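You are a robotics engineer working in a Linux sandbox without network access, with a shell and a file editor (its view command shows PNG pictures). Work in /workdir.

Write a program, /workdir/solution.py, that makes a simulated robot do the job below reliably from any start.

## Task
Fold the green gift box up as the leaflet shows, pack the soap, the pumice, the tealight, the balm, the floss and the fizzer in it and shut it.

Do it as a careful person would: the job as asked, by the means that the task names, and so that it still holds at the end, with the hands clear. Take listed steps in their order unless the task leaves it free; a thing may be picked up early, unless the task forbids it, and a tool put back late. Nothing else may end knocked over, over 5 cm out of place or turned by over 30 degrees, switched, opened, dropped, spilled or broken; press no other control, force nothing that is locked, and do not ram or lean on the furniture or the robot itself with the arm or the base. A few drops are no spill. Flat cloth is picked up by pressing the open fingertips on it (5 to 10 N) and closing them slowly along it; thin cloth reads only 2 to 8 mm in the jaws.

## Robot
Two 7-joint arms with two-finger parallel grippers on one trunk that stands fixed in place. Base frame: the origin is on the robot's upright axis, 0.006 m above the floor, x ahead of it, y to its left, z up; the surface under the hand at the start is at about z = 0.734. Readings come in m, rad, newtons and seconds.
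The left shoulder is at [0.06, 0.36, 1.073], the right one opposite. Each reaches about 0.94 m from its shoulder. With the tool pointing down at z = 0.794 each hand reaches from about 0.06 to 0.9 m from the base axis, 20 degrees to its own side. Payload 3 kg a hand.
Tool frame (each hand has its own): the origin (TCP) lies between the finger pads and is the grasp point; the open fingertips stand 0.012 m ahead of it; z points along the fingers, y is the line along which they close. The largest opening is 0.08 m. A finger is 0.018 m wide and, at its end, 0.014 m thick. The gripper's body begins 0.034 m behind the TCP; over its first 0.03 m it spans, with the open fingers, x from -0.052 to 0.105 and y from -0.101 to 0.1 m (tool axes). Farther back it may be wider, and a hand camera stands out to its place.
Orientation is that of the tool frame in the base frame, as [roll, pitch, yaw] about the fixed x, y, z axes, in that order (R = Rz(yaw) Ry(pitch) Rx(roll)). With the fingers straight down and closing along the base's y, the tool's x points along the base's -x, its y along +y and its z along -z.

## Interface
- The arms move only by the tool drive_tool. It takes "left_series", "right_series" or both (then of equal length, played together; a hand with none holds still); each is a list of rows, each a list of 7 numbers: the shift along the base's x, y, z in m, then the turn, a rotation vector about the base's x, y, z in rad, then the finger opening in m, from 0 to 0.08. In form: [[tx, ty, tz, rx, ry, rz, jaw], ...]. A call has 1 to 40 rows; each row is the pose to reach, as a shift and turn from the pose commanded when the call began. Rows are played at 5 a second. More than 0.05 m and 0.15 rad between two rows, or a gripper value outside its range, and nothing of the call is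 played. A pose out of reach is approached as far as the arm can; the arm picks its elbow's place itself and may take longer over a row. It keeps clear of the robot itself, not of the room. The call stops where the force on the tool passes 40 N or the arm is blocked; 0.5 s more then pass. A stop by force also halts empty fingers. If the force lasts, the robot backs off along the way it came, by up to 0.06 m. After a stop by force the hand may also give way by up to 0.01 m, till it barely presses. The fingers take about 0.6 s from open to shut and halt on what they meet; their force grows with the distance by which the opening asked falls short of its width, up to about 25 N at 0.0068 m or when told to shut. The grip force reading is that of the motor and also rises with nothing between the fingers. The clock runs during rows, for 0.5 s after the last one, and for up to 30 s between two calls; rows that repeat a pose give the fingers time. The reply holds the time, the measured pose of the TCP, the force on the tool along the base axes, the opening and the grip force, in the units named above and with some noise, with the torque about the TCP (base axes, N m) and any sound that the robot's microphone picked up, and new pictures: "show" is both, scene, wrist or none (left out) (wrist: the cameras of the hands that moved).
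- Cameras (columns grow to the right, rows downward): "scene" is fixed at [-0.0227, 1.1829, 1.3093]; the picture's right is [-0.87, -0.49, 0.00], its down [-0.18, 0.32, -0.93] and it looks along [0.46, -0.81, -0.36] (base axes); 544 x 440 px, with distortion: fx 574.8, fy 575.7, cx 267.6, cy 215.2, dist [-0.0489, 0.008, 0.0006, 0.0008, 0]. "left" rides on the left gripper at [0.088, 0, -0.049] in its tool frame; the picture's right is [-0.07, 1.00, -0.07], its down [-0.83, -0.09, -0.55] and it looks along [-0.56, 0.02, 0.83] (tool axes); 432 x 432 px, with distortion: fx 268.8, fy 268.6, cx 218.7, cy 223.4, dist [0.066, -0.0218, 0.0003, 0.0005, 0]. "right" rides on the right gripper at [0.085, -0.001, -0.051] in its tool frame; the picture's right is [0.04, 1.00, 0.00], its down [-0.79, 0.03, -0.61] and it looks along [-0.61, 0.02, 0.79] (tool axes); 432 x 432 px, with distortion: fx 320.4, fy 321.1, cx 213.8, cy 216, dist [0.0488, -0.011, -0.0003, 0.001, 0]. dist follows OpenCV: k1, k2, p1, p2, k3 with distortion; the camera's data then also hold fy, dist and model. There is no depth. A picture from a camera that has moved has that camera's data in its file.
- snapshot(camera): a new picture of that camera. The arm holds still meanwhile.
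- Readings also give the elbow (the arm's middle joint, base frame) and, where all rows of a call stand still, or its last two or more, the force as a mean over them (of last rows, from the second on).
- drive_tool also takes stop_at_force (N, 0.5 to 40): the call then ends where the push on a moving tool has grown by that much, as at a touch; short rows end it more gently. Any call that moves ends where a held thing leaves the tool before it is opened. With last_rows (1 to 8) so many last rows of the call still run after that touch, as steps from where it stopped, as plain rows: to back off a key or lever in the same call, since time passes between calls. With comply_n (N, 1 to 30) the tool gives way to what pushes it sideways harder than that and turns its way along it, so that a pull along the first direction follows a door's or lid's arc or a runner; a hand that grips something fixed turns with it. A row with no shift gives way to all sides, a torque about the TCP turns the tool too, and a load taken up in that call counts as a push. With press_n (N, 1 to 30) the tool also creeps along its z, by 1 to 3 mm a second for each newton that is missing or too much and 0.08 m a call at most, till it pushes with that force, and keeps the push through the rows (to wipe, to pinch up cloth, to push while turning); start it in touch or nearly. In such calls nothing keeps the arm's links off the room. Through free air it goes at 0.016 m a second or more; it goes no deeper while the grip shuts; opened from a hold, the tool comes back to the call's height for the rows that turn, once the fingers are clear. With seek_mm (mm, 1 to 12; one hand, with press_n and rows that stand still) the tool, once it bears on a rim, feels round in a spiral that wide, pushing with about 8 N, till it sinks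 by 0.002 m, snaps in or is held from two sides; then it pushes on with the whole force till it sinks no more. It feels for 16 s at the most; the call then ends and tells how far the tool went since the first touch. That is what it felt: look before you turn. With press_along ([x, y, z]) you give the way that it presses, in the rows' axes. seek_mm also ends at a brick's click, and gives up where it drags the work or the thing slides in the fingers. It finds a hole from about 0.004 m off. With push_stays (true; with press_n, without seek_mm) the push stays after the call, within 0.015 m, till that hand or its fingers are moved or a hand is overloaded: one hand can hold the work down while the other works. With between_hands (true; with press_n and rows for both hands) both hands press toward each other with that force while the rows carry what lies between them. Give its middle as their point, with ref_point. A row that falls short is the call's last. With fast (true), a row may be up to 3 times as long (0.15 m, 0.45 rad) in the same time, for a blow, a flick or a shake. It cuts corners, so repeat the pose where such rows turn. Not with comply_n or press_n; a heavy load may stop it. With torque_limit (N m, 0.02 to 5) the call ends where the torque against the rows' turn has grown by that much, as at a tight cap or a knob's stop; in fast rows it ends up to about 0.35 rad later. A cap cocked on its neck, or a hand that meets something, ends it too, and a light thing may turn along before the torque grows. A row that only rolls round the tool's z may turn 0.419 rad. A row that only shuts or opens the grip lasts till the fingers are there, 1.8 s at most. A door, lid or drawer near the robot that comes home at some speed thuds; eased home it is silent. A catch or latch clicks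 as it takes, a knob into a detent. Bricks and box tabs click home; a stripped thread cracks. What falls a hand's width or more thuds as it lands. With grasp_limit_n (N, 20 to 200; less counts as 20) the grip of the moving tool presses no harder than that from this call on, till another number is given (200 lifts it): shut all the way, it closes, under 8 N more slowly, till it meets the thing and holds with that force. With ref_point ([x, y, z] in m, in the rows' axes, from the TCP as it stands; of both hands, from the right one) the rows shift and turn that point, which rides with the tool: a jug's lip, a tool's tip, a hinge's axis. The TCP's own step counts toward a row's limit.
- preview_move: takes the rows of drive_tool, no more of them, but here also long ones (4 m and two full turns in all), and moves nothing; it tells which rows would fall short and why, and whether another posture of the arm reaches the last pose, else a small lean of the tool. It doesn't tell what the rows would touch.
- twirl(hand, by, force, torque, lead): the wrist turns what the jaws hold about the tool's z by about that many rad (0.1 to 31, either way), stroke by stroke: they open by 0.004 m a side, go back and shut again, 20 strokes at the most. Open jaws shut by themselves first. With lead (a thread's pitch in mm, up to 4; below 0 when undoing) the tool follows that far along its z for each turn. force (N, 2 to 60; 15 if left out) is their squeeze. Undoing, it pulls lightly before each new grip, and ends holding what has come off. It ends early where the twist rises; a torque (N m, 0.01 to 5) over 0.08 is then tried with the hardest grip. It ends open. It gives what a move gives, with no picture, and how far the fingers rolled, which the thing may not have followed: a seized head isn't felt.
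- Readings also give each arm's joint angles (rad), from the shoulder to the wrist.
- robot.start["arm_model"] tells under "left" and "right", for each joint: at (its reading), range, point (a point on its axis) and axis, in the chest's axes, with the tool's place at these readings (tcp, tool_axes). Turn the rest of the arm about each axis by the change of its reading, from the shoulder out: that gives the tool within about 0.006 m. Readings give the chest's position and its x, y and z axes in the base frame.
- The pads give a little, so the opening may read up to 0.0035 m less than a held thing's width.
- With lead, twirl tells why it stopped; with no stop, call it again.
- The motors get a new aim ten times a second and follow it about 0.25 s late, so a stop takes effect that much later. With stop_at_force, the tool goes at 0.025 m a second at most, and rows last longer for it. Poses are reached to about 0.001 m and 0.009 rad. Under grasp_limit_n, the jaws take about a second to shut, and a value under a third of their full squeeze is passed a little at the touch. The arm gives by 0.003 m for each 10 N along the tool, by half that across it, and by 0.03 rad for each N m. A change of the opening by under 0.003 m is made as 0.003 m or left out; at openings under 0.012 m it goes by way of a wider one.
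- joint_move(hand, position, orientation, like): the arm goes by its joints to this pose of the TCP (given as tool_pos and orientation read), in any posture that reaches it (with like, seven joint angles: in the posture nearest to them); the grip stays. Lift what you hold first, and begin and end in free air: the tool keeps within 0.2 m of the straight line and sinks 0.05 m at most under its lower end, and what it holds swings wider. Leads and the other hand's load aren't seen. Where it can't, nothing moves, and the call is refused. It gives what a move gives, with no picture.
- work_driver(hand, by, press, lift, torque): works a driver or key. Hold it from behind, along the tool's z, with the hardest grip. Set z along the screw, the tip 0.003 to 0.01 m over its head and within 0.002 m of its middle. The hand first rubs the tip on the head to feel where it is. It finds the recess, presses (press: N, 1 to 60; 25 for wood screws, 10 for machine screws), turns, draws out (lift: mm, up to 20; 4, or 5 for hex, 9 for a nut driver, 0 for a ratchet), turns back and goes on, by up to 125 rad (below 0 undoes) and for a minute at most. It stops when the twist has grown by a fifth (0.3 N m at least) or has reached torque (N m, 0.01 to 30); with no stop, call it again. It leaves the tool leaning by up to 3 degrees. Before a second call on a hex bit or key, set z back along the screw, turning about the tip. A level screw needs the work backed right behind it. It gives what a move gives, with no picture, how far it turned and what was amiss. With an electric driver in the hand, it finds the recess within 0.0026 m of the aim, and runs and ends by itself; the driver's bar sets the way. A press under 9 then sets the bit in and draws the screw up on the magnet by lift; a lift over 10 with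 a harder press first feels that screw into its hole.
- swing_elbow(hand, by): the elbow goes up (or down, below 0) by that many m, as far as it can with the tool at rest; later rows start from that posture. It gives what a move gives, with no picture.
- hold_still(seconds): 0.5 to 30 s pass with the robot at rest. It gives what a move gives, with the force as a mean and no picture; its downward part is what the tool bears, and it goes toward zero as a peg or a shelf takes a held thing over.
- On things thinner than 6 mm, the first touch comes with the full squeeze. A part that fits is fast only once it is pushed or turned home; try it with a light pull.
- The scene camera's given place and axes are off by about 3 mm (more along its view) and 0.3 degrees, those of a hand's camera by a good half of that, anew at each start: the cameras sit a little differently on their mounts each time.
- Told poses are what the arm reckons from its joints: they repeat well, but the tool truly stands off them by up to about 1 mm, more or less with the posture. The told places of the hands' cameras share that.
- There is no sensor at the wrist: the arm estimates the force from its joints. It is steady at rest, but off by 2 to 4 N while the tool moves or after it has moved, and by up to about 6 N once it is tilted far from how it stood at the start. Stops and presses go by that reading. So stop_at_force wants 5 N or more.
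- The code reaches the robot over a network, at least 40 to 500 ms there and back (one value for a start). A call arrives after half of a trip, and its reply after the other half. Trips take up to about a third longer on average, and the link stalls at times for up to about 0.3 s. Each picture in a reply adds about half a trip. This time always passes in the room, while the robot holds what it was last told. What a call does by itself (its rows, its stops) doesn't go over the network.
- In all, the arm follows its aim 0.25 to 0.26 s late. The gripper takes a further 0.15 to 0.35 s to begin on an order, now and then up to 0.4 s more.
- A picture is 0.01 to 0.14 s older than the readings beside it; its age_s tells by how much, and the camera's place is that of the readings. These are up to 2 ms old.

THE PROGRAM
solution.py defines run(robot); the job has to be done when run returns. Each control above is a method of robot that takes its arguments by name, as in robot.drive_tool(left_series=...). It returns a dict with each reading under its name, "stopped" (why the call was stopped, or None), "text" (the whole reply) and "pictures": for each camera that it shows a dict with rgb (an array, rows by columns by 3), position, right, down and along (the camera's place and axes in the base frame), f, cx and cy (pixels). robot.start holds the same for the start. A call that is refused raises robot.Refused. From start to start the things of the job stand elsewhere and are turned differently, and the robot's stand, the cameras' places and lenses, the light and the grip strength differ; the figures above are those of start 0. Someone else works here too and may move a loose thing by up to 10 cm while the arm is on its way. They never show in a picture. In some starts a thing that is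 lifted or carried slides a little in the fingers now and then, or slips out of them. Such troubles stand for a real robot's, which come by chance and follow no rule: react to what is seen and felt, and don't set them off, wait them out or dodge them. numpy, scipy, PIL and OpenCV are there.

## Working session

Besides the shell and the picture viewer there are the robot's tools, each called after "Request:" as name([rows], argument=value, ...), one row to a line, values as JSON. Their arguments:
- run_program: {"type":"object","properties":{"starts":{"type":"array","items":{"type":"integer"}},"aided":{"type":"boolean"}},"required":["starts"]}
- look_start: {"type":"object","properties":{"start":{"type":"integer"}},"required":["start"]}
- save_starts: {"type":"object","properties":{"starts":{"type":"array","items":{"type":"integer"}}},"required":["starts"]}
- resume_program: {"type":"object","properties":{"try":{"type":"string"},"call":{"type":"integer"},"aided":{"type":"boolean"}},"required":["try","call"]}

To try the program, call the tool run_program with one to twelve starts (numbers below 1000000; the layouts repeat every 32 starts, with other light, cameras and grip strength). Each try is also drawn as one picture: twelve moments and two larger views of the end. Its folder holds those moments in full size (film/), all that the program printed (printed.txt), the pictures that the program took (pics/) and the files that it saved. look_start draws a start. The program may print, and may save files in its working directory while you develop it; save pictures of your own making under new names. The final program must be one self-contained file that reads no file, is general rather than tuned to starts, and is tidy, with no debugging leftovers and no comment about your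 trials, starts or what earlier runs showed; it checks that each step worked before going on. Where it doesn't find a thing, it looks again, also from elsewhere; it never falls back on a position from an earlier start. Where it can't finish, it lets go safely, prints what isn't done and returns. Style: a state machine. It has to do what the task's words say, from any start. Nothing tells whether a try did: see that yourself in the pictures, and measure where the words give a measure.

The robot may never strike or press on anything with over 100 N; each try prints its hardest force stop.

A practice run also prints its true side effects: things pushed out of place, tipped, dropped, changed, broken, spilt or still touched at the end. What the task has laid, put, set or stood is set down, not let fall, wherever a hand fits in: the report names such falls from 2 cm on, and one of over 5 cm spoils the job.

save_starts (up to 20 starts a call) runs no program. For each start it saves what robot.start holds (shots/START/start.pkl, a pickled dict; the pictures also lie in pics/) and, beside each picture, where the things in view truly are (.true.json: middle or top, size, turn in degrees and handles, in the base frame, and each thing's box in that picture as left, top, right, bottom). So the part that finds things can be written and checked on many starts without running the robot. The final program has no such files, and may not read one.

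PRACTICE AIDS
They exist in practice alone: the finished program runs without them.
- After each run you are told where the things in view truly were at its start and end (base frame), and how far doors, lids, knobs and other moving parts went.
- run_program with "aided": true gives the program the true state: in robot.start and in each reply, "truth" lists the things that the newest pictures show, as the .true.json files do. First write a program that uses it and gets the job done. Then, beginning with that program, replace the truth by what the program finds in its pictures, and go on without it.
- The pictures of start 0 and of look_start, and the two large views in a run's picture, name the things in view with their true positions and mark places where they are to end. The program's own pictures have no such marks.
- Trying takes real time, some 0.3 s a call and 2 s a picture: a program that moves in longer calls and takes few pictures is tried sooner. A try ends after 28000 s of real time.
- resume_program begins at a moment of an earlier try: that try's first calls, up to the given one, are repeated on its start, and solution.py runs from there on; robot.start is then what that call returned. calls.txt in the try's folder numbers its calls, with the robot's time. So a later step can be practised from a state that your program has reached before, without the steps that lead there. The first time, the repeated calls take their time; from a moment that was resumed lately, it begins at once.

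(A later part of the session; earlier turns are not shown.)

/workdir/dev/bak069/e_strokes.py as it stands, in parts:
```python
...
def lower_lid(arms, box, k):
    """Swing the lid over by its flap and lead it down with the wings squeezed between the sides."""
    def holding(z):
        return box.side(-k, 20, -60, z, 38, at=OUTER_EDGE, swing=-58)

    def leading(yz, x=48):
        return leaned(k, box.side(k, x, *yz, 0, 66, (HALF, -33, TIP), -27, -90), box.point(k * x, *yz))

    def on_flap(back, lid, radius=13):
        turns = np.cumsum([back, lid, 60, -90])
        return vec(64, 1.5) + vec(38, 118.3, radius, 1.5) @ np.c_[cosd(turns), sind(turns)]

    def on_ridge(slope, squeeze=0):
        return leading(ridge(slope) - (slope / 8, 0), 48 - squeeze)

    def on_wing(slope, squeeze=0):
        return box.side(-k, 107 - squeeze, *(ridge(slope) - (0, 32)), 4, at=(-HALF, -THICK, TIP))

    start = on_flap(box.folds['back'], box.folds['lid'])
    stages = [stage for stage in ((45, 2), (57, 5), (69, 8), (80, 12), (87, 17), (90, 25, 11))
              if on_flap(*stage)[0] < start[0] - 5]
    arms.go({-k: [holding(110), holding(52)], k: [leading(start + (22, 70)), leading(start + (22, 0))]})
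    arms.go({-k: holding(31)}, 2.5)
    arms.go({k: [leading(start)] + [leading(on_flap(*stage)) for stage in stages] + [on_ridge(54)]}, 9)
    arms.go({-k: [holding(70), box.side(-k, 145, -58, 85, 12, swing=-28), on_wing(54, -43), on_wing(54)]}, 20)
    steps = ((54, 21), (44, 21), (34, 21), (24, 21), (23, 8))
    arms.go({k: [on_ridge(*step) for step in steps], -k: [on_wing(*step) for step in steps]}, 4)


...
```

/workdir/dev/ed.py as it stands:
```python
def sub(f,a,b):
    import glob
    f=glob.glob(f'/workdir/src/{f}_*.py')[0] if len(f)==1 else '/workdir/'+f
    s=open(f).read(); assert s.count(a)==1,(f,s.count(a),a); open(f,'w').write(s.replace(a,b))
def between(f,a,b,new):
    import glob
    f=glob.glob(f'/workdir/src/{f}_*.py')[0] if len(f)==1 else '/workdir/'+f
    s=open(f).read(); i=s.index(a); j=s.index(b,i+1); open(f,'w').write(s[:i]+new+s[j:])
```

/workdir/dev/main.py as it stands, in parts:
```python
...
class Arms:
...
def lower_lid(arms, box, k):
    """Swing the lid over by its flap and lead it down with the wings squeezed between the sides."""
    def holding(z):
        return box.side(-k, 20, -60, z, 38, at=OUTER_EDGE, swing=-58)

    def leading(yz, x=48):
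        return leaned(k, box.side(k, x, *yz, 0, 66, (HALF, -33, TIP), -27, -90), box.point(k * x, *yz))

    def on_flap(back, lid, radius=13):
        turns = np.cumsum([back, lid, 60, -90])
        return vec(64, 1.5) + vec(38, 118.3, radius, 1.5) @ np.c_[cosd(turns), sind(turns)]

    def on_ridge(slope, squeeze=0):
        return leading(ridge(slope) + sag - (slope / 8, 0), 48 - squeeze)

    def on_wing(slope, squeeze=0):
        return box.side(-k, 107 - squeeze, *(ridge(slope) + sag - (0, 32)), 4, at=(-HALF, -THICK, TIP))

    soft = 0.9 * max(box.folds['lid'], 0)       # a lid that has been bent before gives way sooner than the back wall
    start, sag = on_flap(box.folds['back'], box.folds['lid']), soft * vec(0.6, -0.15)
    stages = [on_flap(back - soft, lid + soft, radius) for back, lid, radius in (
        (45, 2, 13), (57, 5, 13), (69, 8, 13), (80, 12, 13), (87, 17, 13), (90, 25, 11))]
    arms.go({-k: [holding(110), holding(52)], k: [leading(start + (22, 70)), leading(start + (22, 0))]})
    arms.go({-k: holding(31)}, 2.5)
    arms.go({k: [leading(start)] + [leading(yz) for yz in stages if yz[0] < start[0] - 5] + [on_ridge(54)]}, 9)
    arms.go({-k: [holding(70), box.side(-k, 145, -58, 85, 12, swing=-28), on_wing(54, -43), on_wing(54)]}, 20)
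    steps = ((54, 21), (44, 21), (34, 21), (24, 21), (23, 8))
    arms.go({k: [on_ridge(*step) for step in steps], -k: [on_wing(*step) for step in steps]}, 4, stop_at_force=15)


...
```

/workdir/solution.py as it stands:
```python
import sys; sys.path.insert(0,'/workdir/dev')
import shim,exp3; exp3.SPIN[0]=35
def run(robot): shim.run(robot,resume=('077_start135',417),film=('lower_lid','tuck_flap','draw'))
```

```bash
cd /workdir; cat runs/081_start135/log.txt; grep -E "lower_lid|tuck_flap" runs/081_start135/detail.txt | sed 's/ q\[[^]]*\]//g' | head -24
```

```text
> shut_lid 417 t825shut_lid: on purpose
> check_lid 435 t880  box sup 0.65 err [ 0.  -0.3] -0.8 at [-64. 147.] 35 ba 41 li 40/35
  box sup 0.81 err [-0.8 -0.9] -0.8 at [-64. 146.] 35 ba 44 li 35/35 fl 55/57 lw 41/44 rw 43/44
  draw  F 3 3 
> check_lid 451 t906  box sup 0.89 err [-0.6 -0.5] 0.4 at [  0. 109.] 0 ba 42 li 37/35
  box sup 0.91 err [-0.4 -0.4] 0.4 at [ -0. 110.] 0 ba 45 li 34/35 fl 55/57 lw 40/44 rw 41/44
> shut_lid 459 t913shut_lid: stopped in row 10 (left hand): the force on the tool changed by as much as was asked; the commanded pose now lies on the row's line, as far along as the tool got
> check_lid 469 t940  box sup 0.90 err [ 0. -1.] 0.2 at [-11.  99.] -3 ba 45 li 38/36
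  box sup 0.86 err [ 0.2 -1.2] 0.4 at [-11.  99.] -3 ba 46 li 36/36 fl 56/57 lw 52/56 rw 54/56
> shut_lid 477 t949shut_lid: stopped in row 6 (left hand): the force on the tool changed by as much as was asked; the commanded pose now lies on the row's line, as far along as the tool got
> check_lid 487 t974  box sup 0.84 err [ 0.1 -0.2] -0.1 at [-23.  85.] -13 ba 46 li 39/38
  box sup 0.83 err [-0.  -0.5] -0.2 at [-22.  85.] -13 ba 48 li 37/38 fl 54/57 lw 51/56 rw 50/56
  draw  F 1 4 
> check_lid 501 t998  box sup 0.81 err [ 0.1 -0.4] -0.3 at [ -0. 108.] -0 ba 46 li 38/38
  box sup 0.85 err [ 0.3 -0.6] -0.3 at [  0. 108.] -0 ba 46 li 37/38 fl 56/57 lw 53/56 rw 54/56
> shut_lid 509 t1005shut_lid: stopped in row 6 (left hand): the force on the tool changed by as much as was asked; the commanded pose now lies on the row's line, as far along as the tool got
> check_lid 519 t1029  box sup 0.84 err [ 0.2 -0.4] 0.3 at [-10.  90.] -10 ba 46 li 40/38
  box sup 0.86 err [ 0.2 -0.5] 0.4 at [-10.  90.] -10 ba 48 li 37/38 fl 55/57 lw 52/56 rw 51/56
> shut_lid 527 t1039shut_lid: stopped in row 6 (left hand): the force on the tool changed by as much as was asked; the commanded pose now lies on the row's line, as far along as the tool got
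> check_lid 537 t1063  box sup 0.87 err [-0.2 -0.5] -0.5 at [-10.  85.] -5 ba 46 li 38/38
  box sup 0.90 err [ 0.2 -0.8] -0.4 at [-10.  85.] -4 ba 47 li 38/38 fl 56/57 lw 52/56 rw 54/56
> shut_lid 545 t1073Could not shut the lid. Not done: shut the box.
end 549 1078 cpu 9
```

```bash
cd /workdir/dev && python - <<'E'
from ed import *
sub('e',"-k: [on_wing(*step) for step in steps]}, 4, stop_at_force=15)","-k: [on_wing(*step) for step in steps]}, 4)")
E
cd /workdir; dev/use "resume=('077_start135',417),film=('lower_lid','tuck_flap','draw')"; sed -i "s/^import shim/import shim,exp3; exp3.SPIN[0]=35/" solution.py
```

```text
(no output)
```

Request:
resume_program(try="077_start135", call=417, aided=true)

```text
start 135: the program ran to its end; ended at 1090 s after 132 calls; force stops 4, the hardest at 45 N; side effects: none; picture: runs/082_start135/film.png
truly, at the start (base frame, m): green gift box middle [0.568, 0.012, 0.743], turned -111.0 degrees; soap middle [0.749, 0.186, 0.751], turned 145.0 degrees; green gift box inside top [0.57, 0.011, 0.745], turned -111.0 degrees; pumice middle [0.395, 0.244, 0.751], turned 177.0 degrees; tealight middle [0.528, -0.158, 0.75], turned 146.0 degrees; balm middle [0.608, -0.187, 0.751], turned -88.0 degrees; floss middle [0.455, -0.206, 0.75], turned -57.0 degrees; fizzer middle [0.449, 0.308, 0.752], turned 121.0 degrees; green gift box right back ear middle [0.606, -0.12, 0.743], turned to 0.0 degrees (shut 90.0, open 0.0); green gift box right side middle [0.529, -0.092, 0.743], turned to 0.0 degrees (shut 90.0, open 0.0); green gift box right lid wing middle [0.686, -0.14, 0.743], turned to 0.0 degrees (shut 90.0, open 0.0); green gift box right front ear middle [0.45, -0.062, 0.743], turned to 0.0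 degrees (shut 90.0, open 0.0); green gift box back wall middle [0.646, -0.017, 0.743], turned to -0.0 degrees (shut 90.0, open 0.0); green gift box lid middle [0.719, -0.045, 0.743], turned to -0.0 degrees (shut 90.0, open 0.0); green gift box front wall middle [0.49, 0.041, 0.743], turned to -0.0 degrees (shut 90.0, open 0.0); green gift box wall top middle [0.469, 0.049, 0.743], turned to -0.0 degrees (shut 90.0, open 0.0)
truly, at the end (base frame, m): green gift box middle [0.47, 0.011, 0.743], turned -85.0 degrees; soap middle [0.446, 0.011, 0.754], turned -176.0 degrees; green gift box inside top [0.471, 0.011, 0.745], turned -85.0 degrees; pumice middle [0.448, 0.061, 0.754], turned -114.0 degrees; tealight middle [0.494, -0.058, 0.753], turned 91.0 degrees; balm middle [0.487, 0.05, 0.754], turned -137.0 degrees; floss middle [0.447, -0.056, 0.753], turned -163.0 degrees; fizzer middle [0.504, 0.006, 0.755], turned 130.0 degrees; green gift box left lid wing middle [0.531, 0.112, 0.83], turned to 56.1 degrees (shut 90.0, open 0.0); green gift box right lid wing middle [0.548, -0.077, 0.83], turned to 56.5 degrees (shut 90.0, open 0.0); green gift box lid flap middle [0.529, 0.016, 0.894], turned to 57.1 degrees (shut 90.0, open 0.0); green gift box lid middle [0.551, 0.018, 0.829], turned to 52.5 degrees (shut 90.0, open 0.0); green gift box left back ear middle [0.525, 0.085, 0.761], turned to 87.7 degrees (shut 90.0, open 0.0); green gift box right back ear middle [0.537, -0.052, 0.761], turned to 87.7 degrees (shut 90.0, open 0.0); green gift box left side middle [0.462, 0.101, 0.763], turned to 92.0 degrees (shut 90.0, open 0.0); green gift box right side middle [0.478, -0.08, 0.763], turned to 92.0 degrees (shut 90.0, open 0.0)
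truly, parts that move: green gift box right back ear turns from 90 (shut) to 0 (open) degrees: 0 at the start, 0 to 98.9 on the way, 87.7 at the end; green gift box right side turns from 90 (shut) to 0 (open) degrees: 0 at the start, 0 to 92.1 on the way, 92 at the end; green gift box right lid wing turns from 90 (shut) to 0 (open) degrees: 0 at the start, 0 to 93.3 on the way, 56.5 at the end; green gift box right front ear turns from 90 (shut) to 0 (open) degrees: 0 at the start, 0 to 89.5 on the way, 89.5 at the end; green gift box back wall turns from 90 (shut) to 0 (open) degrees: -0 at the start, -0 to 58.5 on the way, 45.9 at the end; green gift box lid turns from 90 (shut) to 0 (open) degrees: -0 at the start, -0.4 to 92.1 on the way, 52.5 at the end; green gift box front wall turns from 90 (shut) to 0 (open) degrees: -0 at the start, -0 to 89.5 on the way, 89.2 at the end; green gift box wall top turns from 90 (shut) to 0 (open) degrees: -0 at the start, -0 to 94.2 on the way, 92 at the end
```

```bash
cd /workdir; cat runs/082_start135/log.txt; grep -E "lower_lid|tuck_flap" runs/082_start135/detail.txt | sed 's/ q\[[^]]*\]//g' | head -24
```

```text
> shut_lid 417 t825shut_lid: on purpose
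> check_lid 435 t880  box sup 0.65 err [0.2 0.2] -0.6 at [-65. 147.] 35 ba 41 li 40/35
  box sup 0.77 err [-0.8 -0.4] -0.7 at [-64. 146.] 35 ba 45 li 34/35 fl 56/57 lw 42/44 rw 43/44
  draw  F 3 3 
> check_lid 451 t906  box sup 0.90 err [-0.6 -0.4] -0.5 at [ -0. 108.] 1 ba 42 li 37/35
  box sup 0.91 err [-0.2 -0.4] -0.5 at [ -0. 109.] 1 ba 45 li 34/35 fl 55/57 lw 40/44 rw 41/44
> shut_lid 459 t913shut_lid: stopped in row 21 (left hand): the force on the tool passed its limit at 45 N (the readings are from after the stop); the commanded pose is now the measured one
> check_lid 469 t942  box sup 0.87 err [-0.7 -0.5] -0.0 at [ -9. 115.] 3 ba 44 li 39/36
  box sup 0.88 err [-0.4 -0.9] 0.1 at [ -8. 115.] 3 ba 46 li 36/36 fl 56/57 lw 52/56 rw 54/56
> shut_lid 477 t952shut_lid: stopped in row 22 (left hand): the force on the tool passed its limit at 44 N (the readings are from after the stop); the commanded pose is now the measured one
> check_lid 487 t980  box sup 0.76 err [-0.2  1.3] -0.0 at [-13.  98.] -9 ba 48 li 53/52
  box sup 0.79 err [-0.3 -0.8] 0.2 at [-11.  97.] -9 ba 49/48 li 51/52 fl 59/57 lw 45/49 rw 52/52
> shut_lid 495 t989shut_lid: stopped in row 18 (right hand): the force on the tool passed its limit at 42 N (the readings are from after the stop); the commanded pose is now the measured one
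> check_lid 505 t1016  box sup 0.79 err [-0.6  0.5] 0.2 at [-12.  93.] -4 ba 48 li 52/53
  box sup 0.81 err [-0.4  0.1] 0.3 at [-12.  93.] -4 ba 49/48 li 51/53 fl 61/57 lw 53/56 rw 55/56
> shut_lid 513 t1026shut_lid: stopped in row 19 (right hand): the force on the tool passed its limit at 45 N (the readings are from after the stop); the commanded pose is now the measured one
> check_lid 523 t1054  box sup 0.81 err [0.1 0.3] 0.2 at [-21.  83.] -13 ba 48 li 55/54
  box sup 0.86 err [ 0.3 -0.2] 0.4 at [-21.  83.] -13 ba 49/48 li 53/54 fl 61/57 lw 52/56 rw 55/56
  draw  F 3 4 
> check_lid 537 t1077  box sup 0.87 err [-0.4 -0.2] 0.0 at [ -1. 109.] 0 ba 46 li 52/52
  box sup 0.78 err [-0.4 -0.4] 0.2 at [ -1. 109.] 0 ba 47/46 li 52/52 fl 60/57 lw 54/56 rw 55/56
> shut_lid 545 t1085Could not shut the lid. Not done: shut the box.
end 549 1090 cpu 9
```

```bash
cd /workdir; dev/use ""; cat solution.py
```

```text
import sys; sys.path.insert(0,'/workdir/dev')
import shim
def run(robot): shim.run(robot,)
```

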